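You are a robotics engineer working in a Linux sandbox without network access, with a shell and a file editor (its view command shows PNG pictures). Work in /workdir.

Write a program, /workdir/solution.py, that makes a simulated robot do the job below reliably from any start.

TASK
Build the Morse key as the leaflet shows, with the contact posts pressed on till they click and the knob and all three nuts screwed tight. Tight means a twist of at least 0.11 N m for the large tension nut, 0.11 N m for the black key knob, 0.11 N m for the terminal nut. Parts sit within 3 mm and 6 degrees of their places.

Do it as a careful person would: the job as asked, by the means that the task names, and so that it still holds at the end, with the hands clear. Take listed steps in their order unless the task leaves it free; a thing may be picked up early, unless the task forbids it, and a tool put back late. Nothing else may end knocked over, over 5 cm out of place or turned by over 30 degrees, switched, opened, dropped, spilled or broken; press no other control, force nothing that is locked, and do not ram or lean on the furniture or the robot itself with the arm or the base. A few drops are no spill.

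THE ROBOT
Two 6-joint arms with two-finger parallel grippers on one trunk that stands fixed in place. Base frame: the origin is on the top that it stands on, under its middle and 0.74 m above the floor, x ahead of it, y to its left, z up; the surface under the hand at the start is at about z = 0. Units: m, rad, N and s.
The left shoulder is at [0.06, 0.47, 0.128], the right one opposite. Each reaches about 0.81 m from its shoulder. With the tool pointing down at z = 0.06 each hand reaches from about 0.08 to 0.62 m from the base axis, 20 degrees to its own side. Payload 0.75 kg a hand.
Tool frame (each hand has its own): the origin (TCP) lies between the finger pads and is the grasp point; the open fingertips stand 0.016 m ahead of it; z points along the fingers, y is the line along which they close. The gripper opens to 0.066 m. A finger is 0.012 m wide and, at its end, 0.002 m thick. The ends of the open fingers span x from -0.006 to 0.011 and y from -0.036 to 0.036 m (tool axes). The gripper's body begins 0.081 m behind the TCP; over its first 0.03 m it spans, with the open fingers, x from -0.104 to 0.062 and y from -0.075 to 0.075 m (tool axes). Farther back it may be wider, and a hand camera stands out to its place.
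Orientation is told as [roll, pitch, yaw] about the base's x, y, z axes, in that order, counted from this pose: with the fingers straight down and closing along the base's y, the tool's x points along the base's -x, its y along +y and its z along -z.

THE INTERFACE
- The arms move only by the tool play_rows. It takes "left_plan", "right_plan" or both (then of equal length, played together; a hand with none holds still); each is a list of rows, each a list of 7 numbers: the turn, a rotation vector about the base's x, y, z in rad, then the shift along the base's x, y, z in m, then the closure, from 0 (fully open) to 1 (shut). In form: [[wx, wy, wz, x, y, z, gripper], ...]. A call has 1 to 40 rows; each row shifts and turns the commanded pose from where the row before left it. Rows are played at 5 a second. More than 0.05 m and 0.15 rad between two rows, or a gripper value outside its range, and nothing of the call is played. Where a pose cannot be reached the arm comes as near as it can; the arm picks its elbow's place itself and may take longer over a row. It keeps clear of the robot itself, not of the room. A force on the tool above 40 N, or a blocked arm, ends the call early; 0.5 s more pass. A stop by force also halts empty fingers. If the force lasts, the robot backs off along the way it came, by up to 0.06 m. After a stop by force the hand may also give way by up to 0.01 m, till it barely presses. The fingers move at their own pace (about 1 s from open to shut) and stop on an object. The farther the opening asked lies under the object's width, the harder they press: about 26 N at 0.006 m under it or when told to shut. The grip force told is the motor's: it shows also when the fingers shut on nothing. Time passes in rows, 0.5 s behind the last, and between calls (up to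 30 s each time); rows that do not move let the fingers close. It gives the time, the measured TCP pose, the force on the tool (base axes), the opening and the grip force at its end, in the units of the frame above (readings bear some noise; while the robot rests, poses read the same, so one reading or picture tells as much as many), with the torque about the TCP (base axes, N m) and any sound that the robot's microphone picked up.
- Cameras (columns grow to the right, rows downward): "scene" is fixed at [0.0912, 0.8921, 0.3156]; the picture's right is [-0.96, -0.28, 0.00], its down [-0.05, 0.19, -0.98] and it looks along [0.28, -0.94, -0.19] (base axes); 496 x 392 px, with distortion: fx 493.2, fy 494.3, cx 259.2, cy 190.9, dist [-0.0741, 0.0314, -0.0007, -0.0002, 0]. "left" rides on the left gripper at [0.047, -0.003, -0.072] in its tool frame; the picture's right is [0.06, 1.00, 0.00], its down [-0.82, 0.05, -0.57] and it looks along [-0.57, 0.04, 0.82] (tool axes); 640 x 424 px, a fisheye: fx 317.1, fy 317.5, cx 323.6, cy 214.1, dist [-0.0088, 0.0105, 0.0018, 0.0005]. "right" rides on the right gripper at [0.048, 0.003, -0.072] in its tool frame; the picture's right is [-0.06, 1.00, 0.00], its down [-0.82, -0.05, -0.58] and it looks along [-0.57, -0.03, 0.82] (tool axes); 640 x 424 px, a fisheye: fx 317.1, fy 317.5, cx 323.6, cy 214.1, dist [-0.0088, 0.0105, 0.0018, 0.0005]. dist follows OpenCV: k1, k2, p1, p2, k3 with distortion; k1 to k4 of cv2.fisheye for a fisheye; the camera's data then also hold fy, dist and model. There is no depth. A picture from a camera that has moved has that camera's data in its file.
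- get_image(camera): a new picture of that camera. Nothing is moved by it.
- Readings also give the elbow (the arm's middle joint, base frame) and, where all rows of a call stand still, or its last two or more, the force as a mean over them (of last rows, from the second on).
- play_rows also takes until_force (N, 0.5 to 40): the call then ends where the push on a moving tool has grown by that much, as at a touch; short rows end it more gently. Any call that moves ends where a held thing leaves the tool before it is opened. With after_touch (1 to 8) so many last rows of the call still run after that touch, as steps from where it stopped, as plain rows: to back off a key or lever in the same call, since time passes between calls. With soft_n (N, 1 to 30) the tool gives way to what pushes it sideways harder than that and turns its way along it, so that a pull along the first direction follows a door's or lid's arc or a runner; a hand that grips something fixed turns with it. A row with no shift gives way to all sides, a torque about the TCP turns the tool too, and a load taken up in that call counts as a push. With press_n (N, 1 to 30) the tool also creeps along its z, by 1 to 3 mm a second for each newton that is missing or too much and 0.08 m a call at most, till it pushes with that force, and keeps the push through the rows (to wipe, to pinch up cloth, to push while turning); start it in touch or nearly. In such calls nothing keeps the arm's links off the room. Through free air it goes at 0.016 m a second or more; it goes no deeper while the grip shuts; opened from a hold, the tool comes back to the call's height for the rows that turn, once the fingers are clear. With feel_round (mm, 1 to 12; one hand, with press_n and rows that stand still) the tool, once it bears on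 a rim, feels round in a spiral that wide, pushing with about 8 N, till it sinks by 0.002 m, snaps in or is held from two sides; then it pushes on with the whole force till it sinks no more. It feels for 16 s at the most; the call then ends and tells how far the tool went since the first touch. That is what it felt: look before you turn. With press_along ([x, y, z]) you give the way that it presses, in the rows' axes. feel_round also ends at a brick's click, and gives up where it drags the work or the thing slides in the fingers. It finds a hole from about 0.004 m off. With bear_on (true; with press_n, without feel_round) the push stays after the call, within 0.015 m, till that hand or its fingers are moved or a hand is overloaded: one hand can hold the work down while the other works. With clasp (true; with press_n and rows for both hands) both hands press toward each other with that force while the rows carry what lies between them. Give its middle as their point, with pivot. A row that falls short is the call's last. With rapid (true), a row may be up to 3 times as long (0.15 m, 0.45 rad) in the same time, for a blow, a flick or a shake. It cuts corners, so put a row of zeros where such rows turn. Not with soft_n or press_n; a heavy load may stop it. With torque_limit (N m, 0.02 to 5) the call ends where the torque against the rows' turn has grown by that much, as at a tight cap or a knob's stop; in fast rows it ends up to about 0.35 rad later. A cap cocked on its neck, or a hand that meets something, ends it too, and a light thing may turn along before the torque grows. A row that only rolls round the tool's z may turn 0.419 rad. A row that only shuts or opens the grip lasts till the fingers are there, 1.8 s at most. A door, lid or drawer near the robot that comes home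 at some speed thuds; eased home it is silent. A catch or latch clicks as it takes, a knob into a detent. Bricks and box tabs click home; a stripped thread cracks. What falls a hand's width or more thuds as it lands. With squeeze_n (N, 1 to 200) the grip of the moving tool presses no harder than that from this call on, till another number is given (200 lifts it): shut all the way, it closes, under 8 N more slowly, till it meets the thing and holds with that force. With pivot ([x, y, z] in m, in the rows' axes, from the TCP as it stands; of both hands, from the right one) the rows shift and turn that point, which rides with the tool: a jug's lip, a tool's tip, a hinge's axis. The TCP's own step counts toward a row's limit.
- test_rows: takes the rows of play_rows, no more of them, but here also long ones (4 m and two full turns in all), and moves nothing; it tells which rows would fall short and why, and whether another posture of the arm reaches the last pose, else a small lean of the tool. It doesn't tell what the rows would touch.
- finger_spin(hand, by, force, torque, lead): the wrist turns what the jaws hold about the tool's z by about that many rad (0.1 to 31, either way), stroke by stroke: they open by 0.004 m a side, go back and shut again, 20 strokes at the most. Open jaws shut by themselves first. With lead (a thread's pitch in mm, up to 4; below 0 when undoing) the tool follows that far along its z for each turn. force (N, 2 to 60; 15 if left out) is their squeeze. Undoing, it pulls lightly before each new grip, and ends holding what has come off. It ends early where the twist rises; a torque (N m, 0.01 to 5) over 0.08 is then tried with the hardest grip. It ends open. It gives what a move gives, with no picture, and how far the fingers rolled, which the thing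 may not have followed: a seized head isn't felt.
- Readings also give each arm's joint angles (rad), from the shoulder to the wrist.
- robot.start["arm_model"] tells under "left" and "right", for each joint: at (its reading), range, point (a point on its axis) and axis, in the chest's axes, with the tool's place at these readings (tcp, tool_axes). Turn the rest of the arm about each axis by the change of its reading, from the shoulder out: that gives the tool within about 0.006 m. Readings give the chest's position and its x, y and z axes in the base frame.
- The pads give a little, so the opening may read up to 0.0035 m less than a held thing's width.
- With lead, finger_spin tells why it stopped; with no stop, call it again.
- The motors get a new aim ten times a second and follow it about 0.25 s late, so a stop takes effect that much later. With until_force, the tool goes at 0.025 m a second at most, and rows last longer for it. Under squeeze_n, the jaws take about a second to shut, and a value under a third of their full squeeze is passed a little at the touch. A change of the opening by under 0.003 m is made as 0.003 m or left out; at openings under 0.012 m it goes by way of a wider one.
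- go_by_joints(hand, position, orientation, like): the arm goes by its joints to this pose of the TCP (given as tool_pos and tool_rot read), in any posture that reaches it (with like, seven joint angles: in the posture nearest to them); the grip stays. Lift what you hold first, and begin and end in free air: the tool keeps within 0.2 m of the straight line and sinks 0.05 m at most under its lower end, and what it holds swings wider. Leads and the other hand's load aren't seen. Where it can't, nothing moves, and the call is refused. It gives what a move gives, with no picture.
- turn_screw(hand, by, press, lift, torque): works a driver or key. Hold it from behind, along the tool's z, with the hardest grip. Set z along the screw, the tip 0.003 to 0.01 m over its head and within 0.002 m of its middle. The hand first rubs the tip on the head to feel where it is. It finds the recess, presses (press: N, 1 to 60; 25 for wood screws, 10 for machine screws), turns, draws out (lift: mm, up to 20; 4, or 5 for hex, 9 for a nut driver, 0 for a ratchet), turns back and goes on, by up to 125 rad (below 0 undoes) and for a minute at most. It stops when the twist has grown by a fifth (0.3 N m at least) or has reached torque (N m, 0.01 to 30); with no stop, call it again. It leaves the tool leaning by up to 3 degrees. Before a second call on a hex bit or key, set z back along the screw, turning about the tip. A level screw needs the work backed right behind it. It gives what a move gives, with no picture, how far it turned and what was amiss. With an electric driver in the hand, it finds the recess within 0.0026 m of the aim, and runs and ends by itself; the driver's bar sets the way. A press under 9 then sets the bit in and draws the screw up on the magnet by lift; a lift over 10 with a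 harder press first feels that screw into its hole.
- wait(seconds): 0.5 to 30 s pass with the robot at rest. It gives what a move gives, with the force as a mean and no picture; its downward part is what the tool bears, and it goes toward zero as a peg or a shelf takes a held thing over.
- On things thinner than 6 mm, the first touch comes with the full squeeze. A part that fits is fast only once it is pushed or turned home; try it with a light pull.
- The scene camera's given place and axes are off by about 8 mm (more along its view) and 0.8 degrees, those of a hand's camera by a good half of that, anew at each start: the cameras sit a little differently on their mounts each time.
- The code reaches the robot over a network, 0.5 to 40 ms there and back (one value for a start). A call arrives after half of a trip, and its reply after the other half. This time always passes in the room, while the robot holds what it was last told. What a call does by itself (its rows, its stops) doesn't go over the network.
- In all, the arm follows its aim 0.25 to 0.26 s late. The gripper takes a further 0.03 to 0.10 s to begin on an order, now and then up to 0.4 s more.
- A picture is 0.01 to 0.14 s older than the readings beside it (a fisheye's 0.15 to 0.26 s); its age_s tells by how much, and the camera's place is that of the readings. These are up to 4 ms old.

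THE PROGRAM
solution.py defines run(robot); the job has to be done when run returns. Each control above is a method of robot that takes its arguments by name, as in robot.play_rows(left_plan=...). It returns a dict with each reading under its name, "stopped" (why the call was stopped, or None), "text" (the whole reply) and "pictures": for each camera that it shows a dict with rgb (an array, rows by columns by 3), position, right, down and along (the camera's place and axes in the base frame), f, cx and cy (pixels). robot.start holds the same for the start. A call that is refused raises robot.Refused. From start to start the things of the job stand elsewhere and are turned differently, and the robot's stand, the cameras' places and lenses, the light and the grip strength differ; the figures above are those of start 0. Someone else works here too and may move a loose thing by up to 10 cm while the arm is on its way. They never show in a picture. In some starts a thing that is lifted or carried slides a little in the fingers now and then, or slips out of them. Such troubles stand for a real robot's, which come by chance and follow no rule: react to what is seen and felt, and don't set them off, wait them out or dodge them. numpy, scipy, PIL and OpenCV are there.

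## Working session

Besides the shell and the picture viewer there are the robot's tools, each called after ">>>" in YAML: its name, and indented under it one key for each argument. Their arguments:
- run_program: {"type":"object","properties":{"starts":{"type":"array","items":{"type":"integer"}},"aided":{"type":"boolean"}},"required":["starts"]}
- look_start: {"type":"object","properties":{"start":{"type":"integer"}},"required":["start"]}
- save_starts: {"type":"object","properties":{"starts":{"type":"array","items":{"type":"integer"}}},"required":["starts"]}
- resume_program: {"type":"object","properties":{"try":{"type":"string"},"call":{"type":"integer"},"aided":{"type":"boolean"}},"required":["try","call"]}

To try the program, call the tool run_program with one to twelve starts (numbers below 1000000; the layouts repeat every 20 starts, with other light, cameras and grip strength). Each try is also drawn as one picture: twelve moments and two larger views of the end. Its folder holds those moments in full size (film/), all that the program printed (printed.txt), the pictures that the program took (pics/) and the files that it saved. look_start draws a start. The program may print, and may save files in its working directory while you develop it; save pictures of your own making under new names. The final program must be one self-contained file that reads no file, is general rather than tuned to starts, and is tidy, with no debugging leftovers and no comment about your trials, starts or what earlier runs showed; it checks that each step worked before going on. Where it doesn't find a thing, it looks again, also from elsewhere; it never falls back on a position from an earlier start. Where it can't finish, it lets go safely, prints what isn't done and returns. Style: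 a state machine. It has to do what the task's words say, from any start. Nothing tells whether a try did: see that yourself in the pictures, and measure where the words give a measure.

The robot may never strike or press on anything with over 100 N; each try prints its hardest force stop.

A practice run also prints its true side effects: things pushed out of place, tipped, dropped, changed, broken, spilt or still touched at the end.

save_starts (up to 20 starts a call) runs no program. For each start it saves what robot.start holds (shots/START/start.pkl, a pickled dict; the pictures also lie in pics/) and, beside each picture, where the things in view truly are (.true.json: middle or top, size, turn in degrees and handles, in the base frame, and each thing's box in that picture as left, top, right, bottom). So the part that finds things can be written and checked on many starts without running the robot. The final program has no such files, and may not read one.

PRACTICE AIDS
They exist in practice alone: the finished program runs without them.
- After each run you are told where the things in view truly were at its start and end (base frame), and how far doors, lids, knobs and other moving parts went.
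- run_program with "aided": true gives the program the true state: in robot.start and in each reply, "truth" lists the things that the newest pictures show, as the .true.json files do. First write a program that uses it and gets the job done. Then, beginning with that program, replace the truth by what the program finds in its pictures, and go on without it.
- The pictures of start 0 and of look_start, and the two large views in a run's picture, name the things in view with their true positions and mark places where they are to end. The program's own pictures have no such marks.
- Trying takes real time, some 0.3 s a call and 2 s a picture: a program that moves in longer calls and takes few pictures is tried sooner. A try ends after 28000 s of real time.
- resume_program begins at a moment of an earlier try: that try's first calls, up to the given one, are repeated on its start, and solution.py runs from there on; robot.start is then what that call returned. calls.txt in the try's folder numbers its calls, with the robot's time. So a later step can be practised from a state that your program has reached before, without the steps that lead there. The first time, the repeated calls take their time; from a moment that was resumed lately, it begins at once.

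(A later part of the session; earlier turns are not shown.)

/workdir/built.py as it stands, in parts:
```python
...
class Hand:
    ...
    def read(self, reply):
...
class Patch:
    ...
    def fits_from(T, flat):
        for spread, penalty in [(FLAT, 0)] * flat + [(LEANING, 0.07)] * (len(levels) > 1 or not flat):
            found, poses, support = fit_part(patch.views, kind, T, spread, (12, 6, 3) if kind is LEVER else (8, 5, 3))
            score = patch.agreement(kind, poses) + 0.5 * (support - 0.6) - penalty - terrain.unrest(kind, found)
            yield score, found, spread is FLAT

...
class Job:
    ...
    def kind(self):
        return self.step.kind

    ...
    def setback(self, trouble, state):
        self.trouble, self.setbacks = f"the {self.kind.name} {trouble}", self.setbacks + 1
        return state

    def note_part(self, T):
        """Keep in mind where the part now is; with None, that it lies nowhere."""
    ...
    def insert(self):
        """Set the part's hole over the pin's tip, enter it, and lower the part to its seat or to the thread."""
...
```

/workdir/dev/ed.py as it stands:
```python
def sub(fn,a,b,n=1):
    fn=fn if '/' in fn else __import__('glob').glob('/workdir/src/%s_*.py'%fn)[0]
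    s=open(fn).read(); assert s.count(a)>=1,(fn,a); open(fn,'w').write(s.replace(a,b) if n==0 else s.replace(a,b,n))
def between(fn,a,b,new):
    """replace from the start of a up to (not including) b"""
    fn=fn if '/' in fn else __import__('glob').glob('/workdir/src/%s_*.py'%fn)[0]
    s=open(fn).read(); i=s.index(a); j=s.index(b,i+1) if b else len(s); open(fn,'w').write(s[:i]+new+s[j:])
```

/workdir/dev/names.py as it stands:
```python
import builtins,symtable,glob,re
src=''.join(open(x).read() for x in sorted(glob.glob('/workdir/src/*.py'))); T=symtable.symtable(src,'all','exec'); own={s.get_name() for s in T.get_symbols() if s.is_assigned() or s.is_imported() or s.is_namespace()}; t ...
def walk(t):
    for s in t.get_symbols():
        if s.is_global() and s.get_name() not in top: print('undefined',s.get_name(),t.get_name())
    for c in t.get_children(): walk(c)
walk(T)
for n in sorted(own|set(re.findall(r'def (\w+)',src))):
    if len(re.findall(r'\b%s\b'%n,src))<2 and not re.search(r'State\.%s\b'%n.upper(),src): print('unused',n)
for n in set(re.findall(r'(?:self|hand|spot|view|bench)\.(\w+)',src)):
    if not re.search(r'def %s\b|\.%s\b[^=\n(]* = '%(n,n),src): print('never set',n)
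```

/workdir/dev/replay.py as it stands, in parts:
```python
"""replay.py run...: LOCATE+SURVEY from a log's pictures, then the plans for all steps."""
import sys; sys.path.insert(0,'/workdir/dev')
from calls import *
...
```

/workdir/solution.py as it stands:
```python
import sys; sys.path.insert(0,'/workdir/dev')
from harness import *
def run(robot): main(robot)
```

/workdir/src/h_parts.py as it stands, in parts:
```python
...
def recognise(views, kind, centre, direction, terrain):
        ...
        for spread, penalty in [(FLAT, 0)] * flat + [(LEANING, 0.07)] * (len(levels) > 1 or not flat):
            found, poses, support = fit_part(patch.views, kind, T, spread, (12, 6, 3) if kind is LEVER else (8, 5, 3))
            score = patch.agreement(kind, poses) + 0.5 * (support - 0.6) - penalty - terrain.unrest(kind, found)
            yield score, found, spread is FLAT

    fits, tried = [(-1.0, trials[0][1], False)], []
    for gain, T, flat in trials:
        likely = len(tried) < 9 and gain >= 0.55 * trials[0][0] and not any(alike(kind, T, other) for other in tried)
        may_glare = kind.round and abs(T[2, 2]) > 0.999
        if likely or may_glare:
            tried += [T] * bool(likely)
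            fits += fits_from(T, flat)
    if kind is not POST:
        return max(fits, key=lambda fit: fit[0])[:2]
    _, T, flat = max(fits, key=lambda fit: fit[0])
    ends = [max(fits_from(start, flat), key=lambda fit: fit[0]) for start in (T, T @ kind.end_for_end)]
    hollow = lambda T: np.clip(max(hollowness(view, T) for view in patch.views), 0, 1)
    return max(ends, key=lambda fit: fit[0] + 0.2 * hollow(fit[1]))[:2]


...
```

```bash
cd /workdir; cat src/a_basics.py src/b_shapes.py src/c_vision.py src/d_arm.py
```

```text
import collections
import enum
import itertools
import math
import re

import cv2
import numpy as np
from scipy import ndimage
from scipy.optimize import linear_sum_assignment
from scipy.spatial.transform import Rotation

# --------------------------------------------------------------------------
# Poses (4 x 4 matrices, metres and radians)
# --------------------------------------------------------------------------

MM = 0.001
DEG = math.pi / 180
X, Y, Z = np.eye(3)
TOOL_DOWN = np.diag([-1.0, 1.0, -1.0])


def norm(v):
    return float(np.linalg.norm(v))


def unit(v):
    v = np.asarray(v, float)
    return v / (np.linalg.norm(v, axis=-1, keepdims=True) + 1e-12)


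def skew(v):
    return np.array([[0, -v[2], v[1]], [v[2], 0, -v[0]], [-v[1], v[0], 0]])


def turn(w):
    """Rotation matrix of a rotation vector."""
    return cv2.Rodrigues(np.asarray(w, float))[0]


def about(axis, angle):
    """The rotation about a coordinate axis, for one angle or many."""
    i, j = (axis + 1) % 3, (axis + 2) % 3
    R = np.zeros(np.shape(angle) + (3, 3))
    R[..., axis, axis] = 1
    R[..., i, i] = R[..., j, j] = np.cos(angle)
    R[..., j, i] = np.sin(angle)
    R[..., i, j] = -R[..., j, i]
    return R


def turn_vector(R):
    return Rotation.from_matrix(R).as_rotvec()


def angle_between(a, b):
    return math.acos(max(-1.0, min(1.0, float(unit(a) @ unit(b)))))


def turn_onto(a, b):
    """The least rotation that takes direction a onto direction b."""
    axis = np.cross(a, b)
    if norm(axis) < 1e-9:
        axis = np.cross(a, X if abs(a[0]) < 0.9 else Y)
    return turn(unit(axis) * angle_between(a, b))


def pose(p=(0, 0, 0), R=np.eye(3)):
    """One pose or many."""
    T = np.zeros(np.broadcast_shapes(np.shape(p)[:-1], R.shape[:-2]) + (4, 4))
    T[..., :3, :3], T[..., :3, 3], T[..., 3, 3] = R, p, 1
    return T


def flat_pose(place):
    """The pose for x, y and a turn about z."""
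    return pose((place[0], place[1], 0), about(2, place[2]))


def inverse(T):
    back = np.swapaxes(T[..., :3, :3], -1, -2)
    return pose(-(back @ T[..., :3, 3:])[..., 0], back)


def apply(T, points):
    return np.asarray(points, float) @ T[:3, :3].T + T[:3, 3]


def moved(T, step):
    """T turned about its own origin by step[:3] and shifted by step[3:]."""
    return pose(T[..., :3, 3] + step[3:], turn(step[:3]) @ T[..., :3, :3])


def shifted(T, shift):
    return pose(T[..., :3, 3] + shift, T[..., :3, :3])


def step_between(A, B):
    """The step for which moved(A, step) is B."""
    return np.r_[turn_vector(B[:3, :3] @ A[:3, :3].T), B[:3, 3] - A[:3, 3]]


def heading(angle):
    return np.array([math.cos(angle), math.sin(angle), 0.0])


def tool_axes(yaw=0.0, lean=0.0):
    """Fingers down, closing line level; a lean above 0 lowers the camera's side."""
    return about(2, yaw) @ about(1, -lean) @ TOOL_DOWN


# --------------------------------------------------------------------------
# Shapes: unions of convex solids, with points along their edges
# --------------------------------------------------------------------------

HULL_PLANES = 14


class Solid:
    """The convex body between two polygons (given in mm) with equally many corners."""

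    def __init__(self, low, high, spacing=2.5):
        low, high = np.array(low, float) * MM, np.array(high, float) * MM
        self.corners = np.vstack([low, high])
        middle = self.corners.mean(0)
        low_next, high_next = np.roll(low, -1, 0), np.roll(high, -1, 0)
        spots = np.vstack([(low + high + low_next + high_next) / 4, low.mean(0), high.mean(0)])
        normals = unit(np.vstack([np.cross(high_next - low, high - low_next),
                                  np.cross(low - spots[-2], low_next - spots[-2]).sum(0),
                                  np.cross(high - spots[-1], high_next - spots[-1]).sum(0)]))
        normals *= np.sign(((spots - middle) * normals).sum(1))[:, None]
        self.faces = [*np.stack([low, low_next, high_next, high], 1), low, high]
        self.normals, self.spots = normals, spots
        n = len(low)
        sides = np.arange(n)
        start, end = np.vstack([low, high, low]), np.vstack([low_next, high_next, high])
        counts = np.maximum(1, np.round(np.linalg.norm(end - start, axis=1) / MM / spacing + 0.013)).astype(int)
        edge = np.repeat(np.arange(3 * n), counts)
        share = np.concatenate([(np.arange(c) + 0.5) / c for c in counts])
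        first = np.r_[sides, sides, sides]
        second = np.r_[np.full(n, n), np.full(n, n + 1), np.roll(sides, 1)]
        self.edges = np.stack([start[edge] + share[:, None] * (end - start)[edge], unit(end - start)[edge],
                               normals[first[edge]], normals[second[edge]]], 1)
        self.crease = (self.edges[:, 2] * self.edges[:, 3]).sum(1) < 0.9
        faces = np.r_[np.linspace(0, n, HULL_PLANES - 2, endpoint=False).astype(int), n, n + 1]
        inset = (0.35 * MM + 0.036 * norm(low[0] - spots[-2]) * (faces < n) * (n > 12))
        self.planes = np.c_[normals[faces], (normals * spots).sum(1)[faces] - inset]


def circle(radius, centre, axis=Z, count=36):
    across = turn_onto(Z, axis)
    angles = np.arange(count) * 2 * math.pi / count
    return centre + 1.002 * radius * (np.outer(np.cos(angles), across[:, 0]) + np.outer(np.sin(angles), across[:, 1]))


def lathe(profile, at=(0, 0, 0), axis=Z, count=36):
    """Solids of revolution from (radius, height) points in mm."""
    at = np.array(at, float)
    return [Solid(circle(r0, at + axis * z0, axis, count), circle(r1, at + axis * z1, axis, count), 1.5)
            for (r0, z0), (r1, z1) in zip(profile, profile[1:]) if z1 > z0]


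def block(x0, x1, y0, y1, z0, z1, spacing=2.5):
    outline = [(x0, y0), (x1, y0), (x1, y1), (x0, y1)]
    return [Solid([c + (z0,) for c in outline], [c + (z1,) for c in outline], spacing)]


def rim(radius, at, normal=Z):
    """The edge points of a hole's mouth in a face."""
    points = circle(radius, np.array(at, float), normal, 14) * MM
    along = unit(np.roll(points, -1, 0) - np.roll(points, 1, 0))
    normals = np.tile(normal, (len(points), 1))
    return np.stack([points, along, normals, normals], 1)


class Shape:
    def __init__(self, solids, rims=()):
        self.solids, self.rims = solids, rims
        self.edges = np.concatenate([s.edges for s in solids] + list(rims))
        self.crease = np.concatenate([s.crease for s in solids] + [np.ones(len(r), bool) for r in rims])
        self.planes = np.array([s.planes for s in solids])
        self.corners = np.vstack([s.corners for s in solids])

    def hides(self, points, eye):
        """Which points the shape hides from the eye (all in the shape's own frame)."""
        normals = self.planes[..., :3]
        room = self.planes[..., 3:] - normals @ points.T
        rate = normals @ (eye - points).T
        reach = room / np.where(np.abs(rate) < 1e-12, 1e-12, rate)
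        enters = np.where(rate < 0, reach, 0.0).max(1).clip(0)
        leaves = np.where(rate >= 0, reach, 1.0).min(1).clip(None, 1)
        return (leaves > enters).any(0)

    def seen_from(self, eye, outline_only=False):
        """Indices of the edge points that show."""
        sight = eye - self.edges[:, 0]
        first = (sight * self.edges[:, 2]).sum(1) > 0
        second = (sight * self.edges[:, 3]).sum(1) > 0
        shown = first != second
        if not outline_only:
            shown |= first & second & self.crease
        index = np.flatnonzero(shown)
        return index[~self.hides(self.edges[index, 0], eye)]


def finger(side):
    """A finger in the tool's frame, with its gripping edge at y = 0."""
    def level(near, far, inner, outer, z):
        return [(near, side * inner, z), (far, side * inner, z), (far, side * outer, z), (near, side * outer, z)]
    blade = Solid(level(8.32, -1.81, 0, 1.15, 16), level(23.35, -27.31, 6.97, 30.63, -56), 1.5)
    root = Solid(level(17, -27, 7, 32, -54), level(26, -27, 7, 36, -76))
    return Shape([blade, root] + lathe([(11.5, 6), (11.5, 28)], (16.5, 0, -49), Y * side, 24))


FINGERS = {side: finger(side) for side in (-1, 1)}
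# --------------------------------------------------------------------------
# Pictures, and fitting shapes to the edges in them
# --------------------------------------------------------------------------

OPPONENT = np.array([[0.3, 0.5, 0.2], [0.9, -0.9, 0.0], [0.3, 0.3, -0.6]], np.float32)
PEAKS = 4


class View:
    """A fisheye picture with the pose of its camera."""

    def __init__(self, picture):
        self.rgb = picture["rgb"]
        self.focal = np.array([picture["f"], picture.get("fy", picture["f"])])
        self.centre = np.array([picture["cx"], picture["cy"]])
        self.lens = np.array(picture["dist"][:4])
        axes = np.array([picture["right"], picture["down"], picture["along"]]).T
        self.told = pose(picture["position"], Rotation.from_matrix(axes).as_matrix())
        self.camera = self.told
        rows, columns = np.indices(self.rgb.shape[:2])
        self.free = (np.hypot(columns - self.centre[0], rows - self.centre[1]) < 1.05 * self.focal[0]).astype(np.uint8)

    def pixels(self, local):
        """Where points given in the camera's frame show."""
        off = np.hypot(local[..., 0], local[..., 1]) + 1e-12
        angle = np.arctan2(off, local[..., 2])
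        square, k = np.minimum(angle * angle, 1.7), self.lens
        scale = angle * (1 + square * (k[0] + square * (k[1] + square * (k[2] + square * k[3])))) / off
        return local[..., :2] * scale[..., None] * self.focal + self.centre

    def project(self, points):
        return self.pixels((np.asarray(points, float) - self.camera[:3, 3]) @ self.camera[:3, :3])

    def rays(self, pixels):
        flat = (np.asarray(pixels, float) - self.centre) / self.focal
        radius = np.linalg.norm(flat, axis=-1, keepdims=True) + 1e-12
        angle, k = radius, self.lens
        for _ in range(5):
            square = angle * angle
            angle = radius / (1 + square * (k[0] + square * (k[1] + square * (k[2] + square * k[3]))))
        return np.concatenate([flat / radius * np.sin(angle), np.cos(angle)], -1) @ self.camera[:3, :3].T

    def sample(self, image, pixels):
        grid = np.clip(np.atleast_2d(pixels), -9, 9999).astype(np.float32)
        found = cv2.remap(image, grid.reshape(len(grid), -1, 2), None, cv2.INTER_LINEAR)
        return found.reshape(np.shape(pixels)[:-1] + image.shape[2:])

    def shows(self, pixels):
        return self.sample(self.free, pixels) > 0 if len(pixels) else np.zeros(0, bool)


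def any_contrast(slope, level):
    return np.linalg.norm(slope @ OPPONENT.T, axis=-1) / (1.0 + 0.02 * level.mean(-1))


def darker_inside(slope, level):
    return slope.mean(-1) / (2.0 + 0.06 * level.mean(-1))


def brighter_inside(slope, level):
    return -darker_inside(slope, level)


def greener_outside(slope, level):
    red, green = level[..., 0] + 4, level[..., 1] + 4
    return (slope[..., 1] / green - slope[..., 0] / red) / 0.02


class Probes:
    """Edge points of a shape in one picture, each with the picture's edges found across it."""

    def __init__(self, view, shape, local, span, contrast=any_contrast, screens=(), chosen=None):
        self.view = view
        eye = inverse(local)[:3, 3]
        index = shape.seen_from(eye, contrast is not any_contrast)
        if chosen is not None:
            index = index[chosen[index]]
        index = index[view.shows(view.pixels(apply(local, shape.edges[index, 0])))]
        for screen, screen_local in screens:
            back = inverse(screen_local)
            index = index[~screen.hides(apply(back @ local, shape.edges[index, 0]), back[:3, 3])]
        edges = shape.edges[index]
        self.index, self.points = index, edges[:, 0]
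        self.pixels = view.pixels(apply(local, self.points))
        along = unit(view.pixels(apply(local, self.points + 1e-4 * edges[:, 1])) - self.pixels)
        outward = view.pixels(apply(local, self.points + 1e-4 * (edges[:, 2] + edges[:, 3]))) - self.pixels
        self.across = along[:, ::-1] * (1, -1)
        self.across *= np.where((self.across * outward).sum(1) < 0, -1, 1)[:, None]
        self.offsets = np.zeros((len(index), PEAKS))
        self.strengths = np.zeros((len(index), PEAKS))
        if len(index):
            self._search(along, span, contrast)

    def _search(self, along, span, contrast):
        stride = max(1.0, span / 14)
        steps = np.arange(-math.ceil(span / stride) - 2, math.ceil(span / stride) + 3) * stride
        line = self.pixels[:, None] + steps[None, :, None] * self.across[:, None]
        values = np.mean([self.view.sample(self.view.rgb, line + side * along[:, None]) for side in (-1.2, 0, 1.2)], 0)
        slope = (values[:, 2:] - values[:, :-2]) / 2
        level = (values[:, 2:] + values[:, 1:-1] + values[:, :-2]) / 3
        free = self.view.shows(line)
        strength = contrast(slope, level)
        before, here, after = strength[:, :-2], strength[:, 1:-1], strength[:, 2:]
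        peak = (here > before) & (here >= after) & (here > 0) & free[:, :-4] & free[:, 4:]
        size = np.linalg.norm(slope @ OPPONENT.T, axis=-1) if contrast is not greener_outside else strength
        bend = np.minimum(size[:, :-2] - 2 * size[:, 1:-1] + size[:, 2:], -1e-6)
        places = steps[2:-2] + stride * np.clip((size[:, :-2] - size[:, 2:]) / (2 * bend), -0.9, 0.9)
        here = np.where(peak, here, 0.0)
        best = np.argsort(-here, axis=1)[:, :PEAKS]
        self.offsets = np.take_along_axis(places, best, 1)
        strongest = np.take_along_axis(here, best, 1)
        self.strengths = strongest ** 2 / (strongest ** 2 + 1.0 + (0.25 * strongest[:, :1]) ** 2)

    def shift(self, local):
        """How far across its edge each point lies from where it was probed."""
        return ((self.view.pixels(apply(local, self.points)) - self.pixels) * self.across).sum(1)

    def match(self, shift, blur):
        """Each point's distance to the picture's edge, and how much it counts."""
        misses = self.offsets - shift[:, None]
        votes = self.strengths * np.exp(-0.5 * (misses / blur) ** 2)
        total = votes.sum(1)
        return (votes * misses).sum(1) / (total + 1e-9), total / (total + 0.15)

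    def support(self, shift, blur=0.9):
        return (self.strengths * np.exp(-0.5 * ((self.offsets - shift[:, None]) / blur) ** 2)).max(1)


def adjust(probe, place, start, spread, spans=(10, 4), centre=None):
    """Fit numbers to edges.

    place(numbers) gives shapes' poses in their cameras' frames, probe(poses, span) their Probes;
    spread tells how far each number is expected to lie from centre.
    Returns the numbers, their covariance and the support of each edge point.
    """
    numbers = np.array(start, float)
    centre = numbers.copy() if centre is None else centre
    prior = np.diag(1 / np.square(spread)) if np.ndim(spread) == 1 else np.linalg.inv(spread)
    for span in spans:
        poses = place(numbers)
        probes = probe(poses, span)
        nudged = [place(numbers + 1e-5 * e) for e in np.eye(len(numbers))]
        slopes = np.vstack([np.stack([p.shift(n[i]) for n in nudged], 1) for i, p in enumerate(probes)]) / 1e-5
        cuts = np.cumsum([len(p.points) for p in probes])[:-1]
        step = np.zeros(len(numbers))
        for blur in np.repeat(np.geomspace(0.45 * span, max(0.7, 0.12 * span), 4), 2):
            found = [p.match(s, blur) for p, s in zip(probes, np.split(slopes @ step, cuts))]
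            misses, weights = (np.concatenate(x) for x in zip(*found))
            weighted = slopes.T * (weights / (1.0 + blur * blur))
            information = weighted @ slopes + prior
            step += np.linalg.solve(information, weighted @ misses + prior @ (centre - numbers - step))
        support = [p.support(s) for p, s in zip(probes, np.split(slopes @ step, cuts))]
        numbers = numbers + step
    return numbers, np.linalg.inv(information), support


# --------------------------------------------------------------------------
# An arm's kinematics
# --------------------------------------------------------------------------

MOVING_JOINTS = [0, 1, 3, 4, 5, 6]
TOOL_IN_WRIST = np.array([[0, 0, 1.0], [0, 1, 0], [-1, 0, 0]])
ELBOW_OFFSET = math.atan2(0.05955, 0.3)
LEAST_BEND = 0.25
STIFFNESS = np.array([300, 300, 300, 60, 80, 60])
LOWEST_ANGLES = np.array([-2.0, -0.7, 0.49, -2.4, 0.35, -2.9])
HIGHEST_ANGLES = np.array([2.0, 1.17, 2.75, 2.4, 2.02, 2.9])


class Arm:
    """Waist, shoulder, elbow and a spherical wrist; the left arm's angles are mirrored onto the right's."""

    def __init__(self, start, side):
        model = start["arm_model"][side]
        points = np.array(model["point"])
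        mirror = math.copysign(1, model["axis"][0][2])
        self.signs = np.array([mirror, 1, 1, mirror, 1, mirror])
        self.shoulder = points[1] + start["chest position"]
        self.upper = norm(points[3] - points[1])
        self.fore = norm(points[5] - points[3])
        self.hand = norm(model["tcp"] - points[5])

    def angles(self, reading):
        return np.array(reading)[MOVING_JOINTS] * self.signs

    def forward(self, q):
        """The tool's pose, and its turn and shift per radian of each joint."""
        waist = about(2, q[0])
        elbow = self.shoulder + self.upper * (waist @ about(1, q[1] + ELBOW_OFFSET))[:, 2]
        forearm = waist @ about(1, q[1] + q[2] - math.pi / 2)
        wrist = elbow + self.fore * forearm[:, 0]
        rolled = forearm @ about(0, q[3])
        hand = rolled @ about(1, q[4]) @ about(0, q[5])
        tcp = wrist + self.hand * hand[:, 0]
        axes = np.array([Z, waist[:, 1], waist[:, 1], forearm[:, 0], rolled[:, 1], hand[:, 0]])
        places = np.array([self.shoulder, self.shoulder, elbow, wrist, wrist, wrist])
        return pose(tcp, hand @ TOOL_IN_WRIST), np.vstack([axes.T, np.cross(axes, tcp - places).T])

    def backward(self, T):
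        """The joint angles, elbow up, for one tool pose or many; what is out of reach is drawn nearer."""
        way = T[..., :3, 3] - self.hand * T[..., :3, 2] - self.shoulder
        level = np.hypot(way[..., 0], way[..., 1])
        span = np.clip(np.hypot(level, way[..., 2]), 0.05, (self.upper + self.fore) * math.cos(LEAST_BEND / 2))
        waist, rise = np.arctan2(way[..., 1], way[..., 0]), np.arctan2(way[..., 2], level)
        upper = rise + np.arccos((self.upper ** 2 + span ** 2 - self.fore ** 2) / (2 * self.upper * span))
        fore = rise - np.arccos((self.fore ** 2 + span ** 2 - self.upper ** 2) / (2 * self.fore * span))
        W = np.swapaxes(about(2, waist) @ about(1, -fore), -1, -2) @ T[..., :3, :3] @ TOOL_IN_WRIST.T
        return np.stack([waist, math.pi / 2 - upper - ELBOW_OFFSET, upper - fore + ELBOW_OFFSET,
                         np.arctan2(W[..., 1, 0], -W[..., 2, 0]), np.arccos(np.clip(W[..., 0, 0], -1, 1)),
                         np.arctan2(W[..., 0, 1], W[..., 0, 2])], -1)

    def loads(self, q):
        """The weight's torque on shoulder and elbow."""
        elbow = 3.65 * np.sin(q[..., 1] + q[..., 2])
        return np.stack([elbow + 6.5 * np.sin(q[..., 1] + ELBOW_OFFSET), elbow], -1)

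    def sag(self, q):
        """How far each joint's aim has to lie from where the joint is to rest."""
        return -np.array([0, 3.3e-3 * self.loads(q)[0], 5e-3, 0, 1.5e-3, 0])

    def play(self, q):
        """How far each joint's aim runs ahead before friction lets the joint follow."""
        return np.array([3.5, 10 + 1.3 * self.loads(q)[0], 7.5, 3, 5.5, 3.5]) * 1e-3
```

```bash
cd /workdir; sed -n 1,52p src/f_hand.py; cat src/g_scene.py src/j_plan.py; sed -n 152,180p src/l_job.py
```

```text
# --------------------------------------------------------------------------
# Where the hands truly are: a filter over the arms' errors, fed by pictures of the kit
# --------------------------------------------------------------------------

ROBOT_PLACE, BASE_PLACE = slice(0, 3), slice(3, 6)
OFFSETS, SHIFT, BENDS, TIP, LOCAL = slice(0, 6), slice(6, 9), slice(9, 11), slice(11, 14), slice(14, 20)
LOCAL_SPREAD = np.r_[[0.18 * DEG] * 3, [0.6 * MM] * 3]
ARM_SPREAD = np.r_[np.array([1.0, 1.2, 1.5, 2.0, 2.5, 2.5]) * DEG, [1.5 * MM] * 3, 0.001, 0.004, [MM] * 3, LOCAL_SPREAD]
BASE_SPREAD = np.array([2.5 * MM, 2.5 * MM, 1.5 * DEG])
LOCAL_RANGE = 0.6


class Calibration:
    """The places of robot and base on the board, and each arm's joint offsets, bending, fingertip and local error."""

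    def __init__(self):
        self.own = {"left": 6 + np.arange(20), "right": 26 + np.arange(20)}
        self.seen_at = {"left": np.zeros(6), "right": np.zeros(6)}
        self.begin((0, 0, 0))

    def begin(self, board):
        """Start afresh from the board's rough place in the robot's frame."""
        self.numbers = np.r_[inverse(flat_pose(board))[:2, 3], -board[2], np.zeros(3 + 2 * len(ARM_SPREAD))]
        self.cover = np.diag(np.square(np.r_[25 * MM, 25 * MM, 3 * DEG, BASE_SPREAD, ARM_SPREAD, ARM_SPREAD]))

    def robot(self):
        return flat_pose(self.numbers[ROBOT_PLACE])

    def base(self):
        return flat_pose(self.numbers[BASE_PLACE])

    def doubt_base(self):
        """Base and board stand loose, so any touch may have shifted them."""
        self.cover[:6, :6] += np.diag(np.r_[BASE_SPREAD / 6, BASE_SPREAD] ** 2)

    def nearness(self, hand, q):
        return math.exp(-norm(q - self.seen_at[hand.side]) / LOCAL_RANGE)

    def true_angles(self, hand, q):
        own = self.numbers[self.own[hand.side]]
        true = q + own[OFFSETS]
        true[..., 1:3] += own[BENDS] * hand.arm.loads(q)
        return true

    def tool(self, hand, q):
        own = self.numbers[self.own[hand.side]]
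        T = self.robot() @ shifted(hand.arm.forward(self.true_angles(hand, q))[0], own[SHIFT]) @ pose(own[TIP])
        return moved(T, own[LOCAL] * self.nearness(hand, q))

    def rough_angles(self, hand, T):
        """The joint readings for one pose or many, leaving the local error aside."""
        own = self.numbers[self.own[hand.side]]
# --------------------------------------------------------------------------
# Finding the kit, and the camera's pose from it
# --------------------------------------------------------------------------


def locate_board(views):
    """The board's x, y and turn in the frame of the cameras' poses."""
    cell, half = 0.005, 130
    axis = (np.arange(2 * half + 1) - half) * cell
    x, y = np.meshgrid(axis, axis, indexing="ij")
    green, dark = np.zeros(x.shape, np.float32), np.zeros(x.shape, np.float32)
    for view in views:
        pixels = view.project(np.stack([x + 0.35, y, np.full(x.shape, 0.015)], -1))
        shown = view.shows(pixels) & (np.abs(x) < 0.25)
        colour = view.sample(view.rgb, pixels) + 4.0
        hue, light = np.log(colour[..., 1] / colour[..., 0]), np.log(colour.mean(-1))
        if shown.sum() > 200:
            green += shown * np.clip((hue - np.mean(np.percentile(hue[shown], (20, 90)))) / 0.08, -1, 1)
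            dark += shown * np.clip((np.median(light[shown]) - light) / 0.4, 0, 1)
    best = (-np.inf, None)
    x, y = x[50:-50, 50:-50], y[50:-50, 50:-50]
    for angle in np.arange(-20, 21, 4) * DEG:
        along = np.abs(x * math.cos(angle) + y * math.sin(angle))
        across = np.abs(y * math.cos(angle) - x * math.sin(angle))
        on_board = np.maximum(along - BOARD_HALF[0], across - BOARD_HALF[1])
        on_base = np.maximum(along - BASE_HALF[0], across - BASE_HALF[1])
        edge = np.sign(on_board) * (np.abs(on_board) < 0.04)
        spot = 3.0 * (on_base < 0) - 1.5 * ((on_base > 0) & (on_base < 0.04))
        score = sum(cv2.matchTemplate(image, pattern.astype(np.float32), cv2.TM_CCORR)
                    for image, pattern in ((green, edge), (dark, spot)))
        i, j = np.unravel_index(score.argmax(), score.shape)
        best = max(best, (score[i, j], (0.35 + (i - 50) * cell, (j - 50) * cell, angle)))
    return best[1]


def register(view, screens=()):
    """Measure the poses of hand and base from a picture; screens are shapes that may hide the edges."""
    hand, calibration = view.hand, view.hand.calibration
    H = calibration.expect(hand, view.q)
    expected = H @ calibration.cover @ H.T
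    tool, base = calibration.tool(hand, view.q), calibration.numbers[BASE_PLACE].copy()
    variance = np.diag(expected)
    doubt = math.sqrt(variance[3:8].sum()) / max(0.08, (tool @ hand.mount)[2, 3]) + math.sqrt(variance[:3].sum())
    spans = [span for span in (70, 30, 12) if span < 5 * doubt * view.focal[0]] + [6, 3]

    def place(x):
        local = inverse(moved(tool, x[:6]) @ hand.mount)
        return [local] + [local @ flat_pose(base + x[6:])] * 2

    def probe(poses, span):
        hiding = [(shape, poses[0] @ T) for shape, T in screens]
        pins = np.full(len(FITTINGS.edges), span < 15)
        return [Probes(view, BOARD, poses[0], span, greener_outside, hiding + [(BASE, poses[1]), (FIXTURES, poses[0])]),
                Probes(view, BASE, poses[1], span, darker_inside, hiding + [(FITTINGS, poses[1])]),
                Probes(view, FITTINGS, poses[1], span, brighter_inside, hiding, pins)]

    step, cover, support = adjust(probe, place, np.zeros(9), expected, spans)
    support = np.concatenate(support)
    sound = len(support) > 20 and support.mean() > 0.4
    if sound:
        calibration.learn(H, step, cover)
    view.camera = calibration.tool(hand, view.q) @ hand.mount
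    return sound
# --------------------------------------------------------------------------
# Planning: how to take a part, and whether it can go straight to its place
# --------------------------------------------------------------------------

FIT, STAND, LAY = range(3)
ONE_MORE_PASS = 7.0
ROOMY, WIDE, NARROW = 0.016, 0.011, 0.007


def spins(count, axis=2):
    return pose(R=about(axis, np.arange(count) * 2 * math.pi / count))


def hold_at(point, lean, yaw=0.0, depth=3.5):
    """The tool's pose in a part's frame, with the pads round a point of it and the tips so far (mm) past it."""
    return pose(point, tool_axes(yaw, lean)) @ pose(-np.array([1.5 + 1.7 * abs(math.sin(lean)), 0, 16 - depth]) * MM)


def holds(kind):
    """All ways to hold a part, with their leans, widths and costs; a short, stiff one may also be taken by its ends."""
    found = []
    along = [(x * MM, yaw) for x in (-3, -8, 2, -14, 7) for yaw in (0, math.pi)] if kind is LEVER else [(0, 0)]
    for lean in np.r_[np.arange(-180, 180, 6), -3, 3] * DEG:
        for (x, yaw), (rank, height) in itertools.product(along, enumerate(kind.heights)):
            for depth, extra in [(3.5, 0), (1.5, 2)][:1 + int(abs(math.sin(lean)) > 0.5)]:
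                cost = 0.6 * rank + extra + (x / 0.01) ** 2 + min(1, (lean / (12 * DEG)) ** 2)
                found.append((hold_at((x, 0, height), lean, yaw, depth), lean, kind.width, cost))
    if kind in (POST, RED, GREEN, NUT, BUSH, TENSION_NUT):
        for yaw, (depth, extra) in itertools.product((-math.pi / 2, math.pi / 2), [(3.5, 4), (2, 6)]):
            hold = pose(kind.middle, about(1, -math.pi / 2)) @ hold_at(0 * X, 0, yaw, depth)
            found.append((hold, math.pi / 2, kind.height, extra))
    return [np.array(column) for column in zip(*found)]


def same_poses(kind, T):
    """The poses that put a part's shape just where T does."""
    if not kind.round:
        return T @ spins(1 if kind is LEVER else 2)
    if abs(T[2, 2]) < 0.99:
        T = T @ pose(R=about(2, math.atan2(T[2, 1], T[2, 0])))
    poses = T @ spins(36)
    return np.concatenate([poses, poses @ kind.end_for_end]) if kind.two_way else poses


Move = collections.namedtuple("Move", "cost hand part hold width gap goal purpose")
NO_MOVE = Move(np.inf, *[None] * 7)


class Planner:
    """Chooses one pass for a part: onto its seat, or to a free spot, standing or lying, to be taken again."""

    def __init__(self, hands, terrain, kind, seat, rise):
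        self.hands, self.terrain, self.kind, self.rise = hands, terrain, kind, rise
        self.holds, self.leans, self.widths, self.hold_costs = holds(kind)
        self.seat_turns, self.choices = same_poses(kind, np.eye(4))[:36], None
        self.seats = seat @ self.seat_turns
        upright, barred = np.abs(self.leans) <= kind.most_lean + 1e-6, np.full(len(self.seats), np.inf)
        self.seat_costs = {hand: np.array([self.seat_cost(hand, hold) if fit else barred
                                           for hold, fit in zip(self.holds, upright)]) for hand in hands}

    def cost(self, hand, tools, opening, bias=0.0, most=400):
        """What speaks against each tool pose; only the most promising are tried for room."""
        cost = np.where(tools[..., 2, 2] < -0.5, bias + np.square(tools[..., 2, 1] / 0.25), np.inf)
        hopeful = np.isfinite(cost) & (np.abs(tools[..., 2, 1]) < 0.63)
        cost[~hopeful] = np.inf
        cost[hopeful] += hand.strain(tools[hopeful])
        flat = cost.reshape(-1)
        order = np.argsort(flat)[:np.isfinite(flat).sum()]
        flat[order[most:]] = np.inf
        for some in np.array_split(order[:most], 1 + min(most, len(order)) // 400):
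            flat[some] += self.terrain.crowding(tools.reshape(-1, 4, 4)[some], *hand_points(opening))
        return cost

    def seat_cost(self, hand, hold):
        tools = self.seats @ hold
        over_pin = shifted(tools, Z * (self.rise + 0.004))
        return self.cost(hand, tools, self.kind.width + NARROW, hand.strain(over_pin) / 2)

    def free_spots(self, turns, near):
        """Poses of the part, turned in these ways, on bare stretches of the board; those far from near cost more."""
        places = grid(np.arange(-112, 113, 28), np.arange(-270, 271, 30), 0)
        lowest = (self.kind.shape.corners @ turns[:, 2, :3].T).min(0)
        resting = Z * (BOARD_TOP - lowest)[:, None] - turns[:, :3, :3] @ self.kind.middle * (1, 1, 0)
        poses = shifted(turns, places[:, None] + resting).reshape(-1, 4, 4)
        points = self.kind.points[::3] @ np.swapaxes(poses[:, :3, :3], 1, 2) + poses[:, None, :3, 3]
        bare = (self.terrain.padded[3][self.terrain.cells(points)] < BOARD_TOP + (MARGINS[3][1] + 0.1) * MM).all(1)
        poses = poses[bare & (np.abs(points[..., :2]) < BOARD_HALF - 0.012).all((1, 2))]
        return poses, 4 * (np.linalg.norm(poses[:, :2, 3] - near[:2], axis=1) + np.linalg.norm(poses[:, :2, 3], axis=1))

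    def onward_cost(self, poses, leans, hand_costs):
        """The cost of taking the part again from each of these poses with one of these leans."""
        again = np.array([hold_at(Z * self.kind.heights[0], lean, yaw) for lean, yaw in leans])
        return np.min([self.cost(hand, poses[:, None] @ again, self.kind.width + WIDE, extra, 4000).min(1)
                       for hand, extra in hand_costs.items()], 0)

    def goals(self, near):
        """For standing and for lying: the poses to choose from, and what is still to come from each."""
        kind = self.kind
        fitting = {hand: (costs.min(1) + self.hold_costs).min() for hand, costs in self.seat_costs.items()}
        poses, costs = self.free_spots(spins(1 if kind.round else 12), near)
        upright = [(0, k * math.pi / 4) for k in range(0, 8, 1 if kind.round else 4)]
        costs += ONE_MORE_PASS + self.onward_cost(poses, upright, fitting)
        if kind.round:
            poses, costs = (poses[:, None] @ spins(18)).reshape(-1, 4, 4), np.repeat(costs, 18)
        goals = {STAND: (poses, costs)}
        if kind not in (LEVER, PLATE):
            poses, costs = self.free_spots(spins(12) @ pose(R=about(1, math.pi / 2)), near)
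            standing = {hand: min(cost, min(fitting.values()) + 2) for hand, cost in fitting.items()}
            costs += 2 * ONE_MORE_PASS + 2 + self.onward_cost(poses, [(-38 * DEG, math.pi), (52 * DEG, 0)], standing)
            goals[LAY] = (np.concatenate([poses, poses @ spins(2)[1]]), np.tile(costs, 2))
        return goals

    def fitting(self, move, seat_costs):
        """The move that takes the part, so gripped, to its seat; its goal counts from the seat."""
        return move._replace(cost=move.cost + seat_costs.min(), goal=self.seat_turns[seat_costs.argmin()], purpose=FIT)

    def putting_down(self, move, best):
        """A move that takes the part, so gripped, to a free spot, if it is better than the best so far."""
        self.choices = self.choices or self.goals(move.part[:3, 3])
        for purpose, (poses, onward) in self.choices.items():
            for drop, extra in ((0.5 * MM, 0), (2.5 * MM, 1.5)):
                bias = np.where(move.cost + extra + onward < best.cost, move.cost + extra + onward, np.inf)
                costs = self.cost(move.hand, shifted(poses @ move.hold, Z * drop), move.width + NARROW, bias, 150)
                if len(costs) and costs.min() < best.cost:
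                    goal = shifted(poses[costs.argmin()], Z * drop)
                    best = move._replace(cost=costs.min(), goal=goal, purpose=purpose)
        return best

    def plan(self, T, whim):
        """The best pass for the part at pose T; whim(count) stirs the costs after passes that failed."""
        parts = same_poses(self.kind, T)
        takes, gaps = [], [(WIDE, 0), (NARROW, 1)]
        for hand, width, (gap, extra) in itertools.product(self.hands, np.unique(self.widths), gaps):
            some = np.flatnonzero(self.widths == width)
            bias = self.hold_costs[some] + extra + whim(len(some))
            costs = self.cost(hand, parts[:, None] @ self.holds[some], width + gap, bias, 4000)
            takes += [(Move(cost.min(), hand, parts[cost.argmin()], self.holds[k], width, gap, None, None), k)
                      for k, cost in zip(some, costs.T) if np.isfinite(cost.min())]
        takes.sort(key=lambda take: take[0].cost)
        direct = [self.fitting(move, self.seat_costs[move.hand][k]) for move, k in takes]
        best = min([NO_MOVE] + direct, key=lambda move: move.cost)
        least, tried = min(costs.min() for costs in self.seat_costs.values()) + ONE_MORE_PASS, set()
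        for move, k in takes:
            if move.cost + least < best.cost and (move.hand, k) not in tried:
                tried.add((move.hand, k))
                best = self.putting_down(move, best)
        return best

    def plan_on(self, move, may_fit):
        """The best way on for a part that is in the hand already."""
        move = move._replace(cost=0.0)
        may_fit = may_fit and angle_between(move.hold[:3, 2], -Z) < self.kind.most_lean + 5 * DEG
        return self.putting_down(move, self.fitting(move, self.seat_cost(move.hand, move.hold)) if may_fit else NO_MOVE)


def between_fingers(kind, held):
    """A part's pose in the tool's frame once the shut fingers have centred it and squared it up."""
    grip = apply(inverse(held), PADS) * ((0, 0, 1) if kind.round else (1, 0, 1))
    if not kind.round:
        facing = held[:3, 1] * np.sign(held[1, 1])
    elif abs(held[1, 2]) > 0.7:
        grip, facing = kind.middle, held[:3, 2] * np.sign(held[1, 2])
    else:
        facing = unit(Y - held[:3, 2] * held[1, 2])
    return pose(apply(held, grip) * (1, 0, 1), turn_onto(facing, Y) @ held[:3, :3]) @ pose(-grip)


def upright_tool(hand, point, roll):
    """A pose at a point with the last joint at roll, as nearly upright as the arm's reach allows."""
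    outward = unit((point - apply(hand.calibration.robot(), hand.arm.shoulder)) * (1, 1, 0))
    for lean in np.arange(12) * DEG:
        T = pose(point, tool_axes(math.atan2(outward[1], outward[0]), lean))
        q = hand.angles(T @ pose(-PADS))
        if hand.calibration.true_angles(hand, q)[2] > 0.58:
            break
    return T @ pose(R=about(2, roll - q[5]))


def outlook(hands, terrain, centre, wish, distance, in_use):
    """A hand, and a pose from which its camera sees a point as nearly as may be from the wished direction."""
    turns = np.array([about(2, yaw) @ about(0, side * DEG) @ tool_axes(0, lean * DEG)
                      for yaw in np.arange(18) * math.pi / 9
                      for side in (0, -20, 20) for lean in (-30, -15, 0, 12, 24, 36)])
    tools = pose(centre, turns) @ pose(-Z * distance)
    options = []
    for hand in hands:
        eye = hand.mount[:3, 3] - Z * distance
        sight = Z * distance + np.outer(np.linspace(0.3, 0.9, 12), eye)
        points, margins = hand_points(OPEN)
        cost = (hand.strain(tools) + 6 * (1 - turns @ unit(eye) @ unit(wish)) + np.square(turns[:, 2, 1] / 0.5)
                + terrain.crowding(tools, np.vstack([points, sight]), np.full(len(points) + len(sight), 2))
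                + 0.08 * np.abs(hand.calibration.rough_angles(hand, tools) - hand.q).sum(1))
        options.append((cost.min() + 0.7 * (hand is not in_use), hand, tools[cost.argmin()]))
    return min(options, key=lambda option: option[0])[1:]
    # ---- Finding things

    def locate(self):
        """Find the board from high above, and each camera's place on its hand."""
        x, y, z = OVERVIEWS[self.setbacks % len(OVERVIEWS)]
        self.calibration.begin((0, 0, 0))
        for hand in sorted(self.hands, key=lambda hand: SIDES[hand.side] * hand.told[1, 3]):
            travel(hand, pose((x, SIDES[hand.side] * y, z), tool_axes()), Terrain([]))
        self.overviews = [hand.picture() for hand in self.hands]
        for hand, view in zip(self.hands, self.overviews):
            hand.fit_mount([view])
            view.camera = hand.tool @ hand.mount
            hand.mask_fingers(view)
        self.calibration.begin(locate_board(self.overviews))
        if not all([register(view) for view in self.overviews]):
            return self.setback("has no place, as the board was not found", State.LOCATE)
        self.bench.furnish()
        return State.SURVEY

    def survey(self):
        """Look over the whole table and take stock of the loose parts."""
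        dx, dy, height = SURVEY_SHIFTS[self.surveys % len(SURVEY_SHIFTS)]
        terrain, views = self.bench.terrain(), list(self.overviews)
        for hand in sorted(self.hands, key=lambda hand: hand is not self.hand):
            side = SIDES[self.use(hand).side]
            for x, y, yaw, gap in SURVEY:
                hand.aim_gap(gap)
                travel(hand, pose((x + dx, side * (y + dy), height), tool_axes(side * yaw)), terrain)
                views.append(hand.picture())
```

```bash
cd /workdir; cat dev/build.py; python dev/build.py; python dev/names.py; head -40 built.py; wc built.py; python -m pyflakes built.py 2>&1 | head; awk 'length>120' built.py | head
```

```text
import glob
head='''"""Builds the Morse key from its loose parts, in the order of the leaflet.

The hand cameras do all the finding: models of the board, the base and the parts are fitted to the edges in their
pictures, which also tells where the hands truly are. A state machine (Job) then takes one part after the other,
turns it upright if need be, puts it on its pin, presses or screws it home, and looks whether that has worked.
"""

'''
parts=[open(f).read().strip('\n') for f in sorted(glob.glob('/workdir/src/*.py'))]
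open('/workdir/built.py','w').write(head+'\n\n\n'.join(parts)+'\n')
unused run
never set SIZE
never set CORNER
"""Builds the Morse key from its loose parts, in the order of the leaflet.

The hand cameras do all the finding: models of the board, the base and the parts are fitted to the edges in their
pictures, which also tells where the hands truly are. A state machine (Job) then takes one part after the other,
turns it upright if need be, puts it on its pin, presses or screws it home, and looks whether that has worked.
"""

import collections
import enum
import itertools
import math
import re

import cv2
import numpy as np
from scipy import ndimage
from scipy.optimize import linear_sum_assignment
from scipy.spatial.transform import Rotation

# --------------------------------------------------------------------------
# Poses (4 x 4 matrices, metres and radians)
# --------------------------------------------------------------------------

MM = 0.001
DEG = math.pi / 180
X, Y, Z = np.eye(3)
TOOL_DOWN = np.diag([-1.0, 1.0, -1.0])


def norm(v):
    return float(np.linalg.norm(v))


def unit(v):
    v = np.asarray(v, float)
    return v / (np.linalg.norm(v, axis=-1, keepdims=True) + 1e-12)


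def skew(v):
    return np.array([[0, -v[2], v[1]], [v[2], 0, -v[0]], [-v[1], v[0], 0]])
  2238  13637 112102 built.py
python3.13: No module named pyflakes
```

```bash
cd /workdir; cat > tmp/e2.py <<'E'
import sys; sys.path.insert(0,'/workdir/dev')
from ed import *
sub('h','''        may_glare = kind.round and abs(T[2, 2]) > 0.999
        if likely or may_glare:
            tried += [T] * bool(likely)
            fits += fits_from(T, flat)
''','''        if likely:
            tried.append(T)
        # Glare can hide the paint of a level top, so a round part is always tried standing.
        if likely or (kind.round and abs(T[2, 2]) > 0.999):
            fits += fits_from(T, flat)
''')
sub('l','''self.setbacks + 1
        return state
''','''self.setbacks + 1
        print(f"Setback: {self.trouble}.")
        return state
''')
E
python tmp/e2.py; python dev/build.py; python -c "import ast;ast.parse(open('built.py').read())"; (python dev/replay.py 027_start41 027_start45 027_start52 027_start53 027_start54 027_start57 > tmp/r1.txt 2>&1 & python dev/replay.py 027_start58 027_start59 027_start60 027_start67 027_start68 027_start70 > tmp/r2.txt 2>&1; wait); cat tmp/r1.txt tmp/r2.txt
```

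```text
027_start41 13 spots 1 robot [-321 68]
   post   [152 87] t89 Llay 21.8(9,-18>-17)@38,120 Rstand 10.0(0,-42>48)@0,90 Rfit 0.1(0,3>3) 
   passes 19
027_start45 13 spots 1 robot [-317 68]
   post   [149 -124] t154 Rlay 50.2(-16,-21>47n)@112,-139 Rstand 10.3(0,-42>48)@84,-90 Rfit 0.3(0,-3>-3)  BAD contact post [ 0.1 -3.5 -3.4] tilt 154/143
   post   [175 -60] t89 Rlay 24.6(0,30>0E)@112,-19 Rstand 10.2(0,-42>48)@84,-90 Rfit 0.0(0,0>0)  BAD contact post [ 4.4 -2.2  0.1] tilt 89/90
   passes 18
027_start52 13 spots 1 robot [-370 -79]
   post   [76 76] t90 Llay 19.3(0,23>24)@-8,84 Lstand 9.9(0,-42>48)@0,90 Lfit 0.3(0,6>6) 
   spring [-33 333] t89 Lstand 33.0(-9,41>-48)@28,210 Lfit 1.0(0,0>0) 
   green  [52 312] t89 Llay 25.6(-9,24>24n)@53,214 Lstand 10.6(0,-42>48)@28,210 Lfit 0.0(0,0>0) 
   passes 21
027_start53 13 spots 1 robot [-316 -30]
   post   [46 -74] t90 Rlay 18.6(0,-11>-12)@28,-79 Rstand 10.6(0,-36>54)@56,-90 Rfit 0.1(0,0>0) 
   post   [152 146] t179 Llay 22.0(0,-36>53)@92,275 Lstand 10.7(0,-36>54)@-28,90 Lfit 0.0(0,0>0) 
   passes 17
027_start54 13 spots 1 robot [-365 15]
   post   [80 -92] t90 Rlay 18.7(0,-6>-5)@-19,-125 Rstand 10.4(0,-36>54)@56,-90 Rfit 0.3(0,6>6) 
   passes 18
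027_start57 13 spots 1 robot [-315 20]
   post   [102 -71] t90 Rlay 18.6(0,0>0)@50,-81 Rstand 10.0(0,-42>48)@28,-90 Rfit 0.3(0,-3>-3) 
   passes 16
027_start58 13 spots 1 robot [-316 122]
   nut    [-164 227] t179 Llay 21.1(0,-35>53)@-89,183 Rstand 9.7(0,42>-48)@-56,90 Rfit 0.0(0,0>0) 
   passes 19
027_start59 13 spots 1 robot [-315 -26]
   post   [61 -75] t90 Rlay 18.2(0,-5>-6)@50,-81 Rstand 9.6(0,-42>48)@56,-90 Rfit 0.1(0,0>0) 
   passes 17
027_start60 13 spots 1 robot [-367 -31]
   post   [165 -41] t143 Rlay 19.1(0,35>-17)@-45,-90 Lstand 10.4(0,-42>48)@28,90 Lfit 0.3(0,6>6)  BAD contact post [ 1.9 -1.3  2.7] tilt 143/90
   passes 16
027_start67 13 spots 1 robot [-372 -29]
   passes 15
027_start68 13 spots 1 robot [-316 -30]
   post   [161 76] t89 Llay 23.5(0,-20>0E)@36,155 Lstand 10.4(0,-36>54)@112,210 Lfit 0.0(0,0>0) 
   tnut   [-155 54] t89 Llay 18.1(0,-6>-6)@-89,86 Lstand 9.5(0,48>-42)@-84,90 Lfit 0.0(0,0>0) 
   passes 18
027_start70 13 spots 1 robot [-366 -29]
   post   [104 11] t90 Llay 21.7(-9,0>0)@50,81 Lstand 10.0(0,-42>48)@28,90 Lfit 0.3(0,6>6) 
   passes 17
```

```bash
cd /workdir; cp solution.py dev/stub.py; cp built.py solution.py; cp -r src tmp/src_028; cp built.py tmp/solution_028.py; rm -f tmp/halt; df -h /workdir | tail -1
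```

```text
/dev/vda        252G  6.6G   75G   9% /
```

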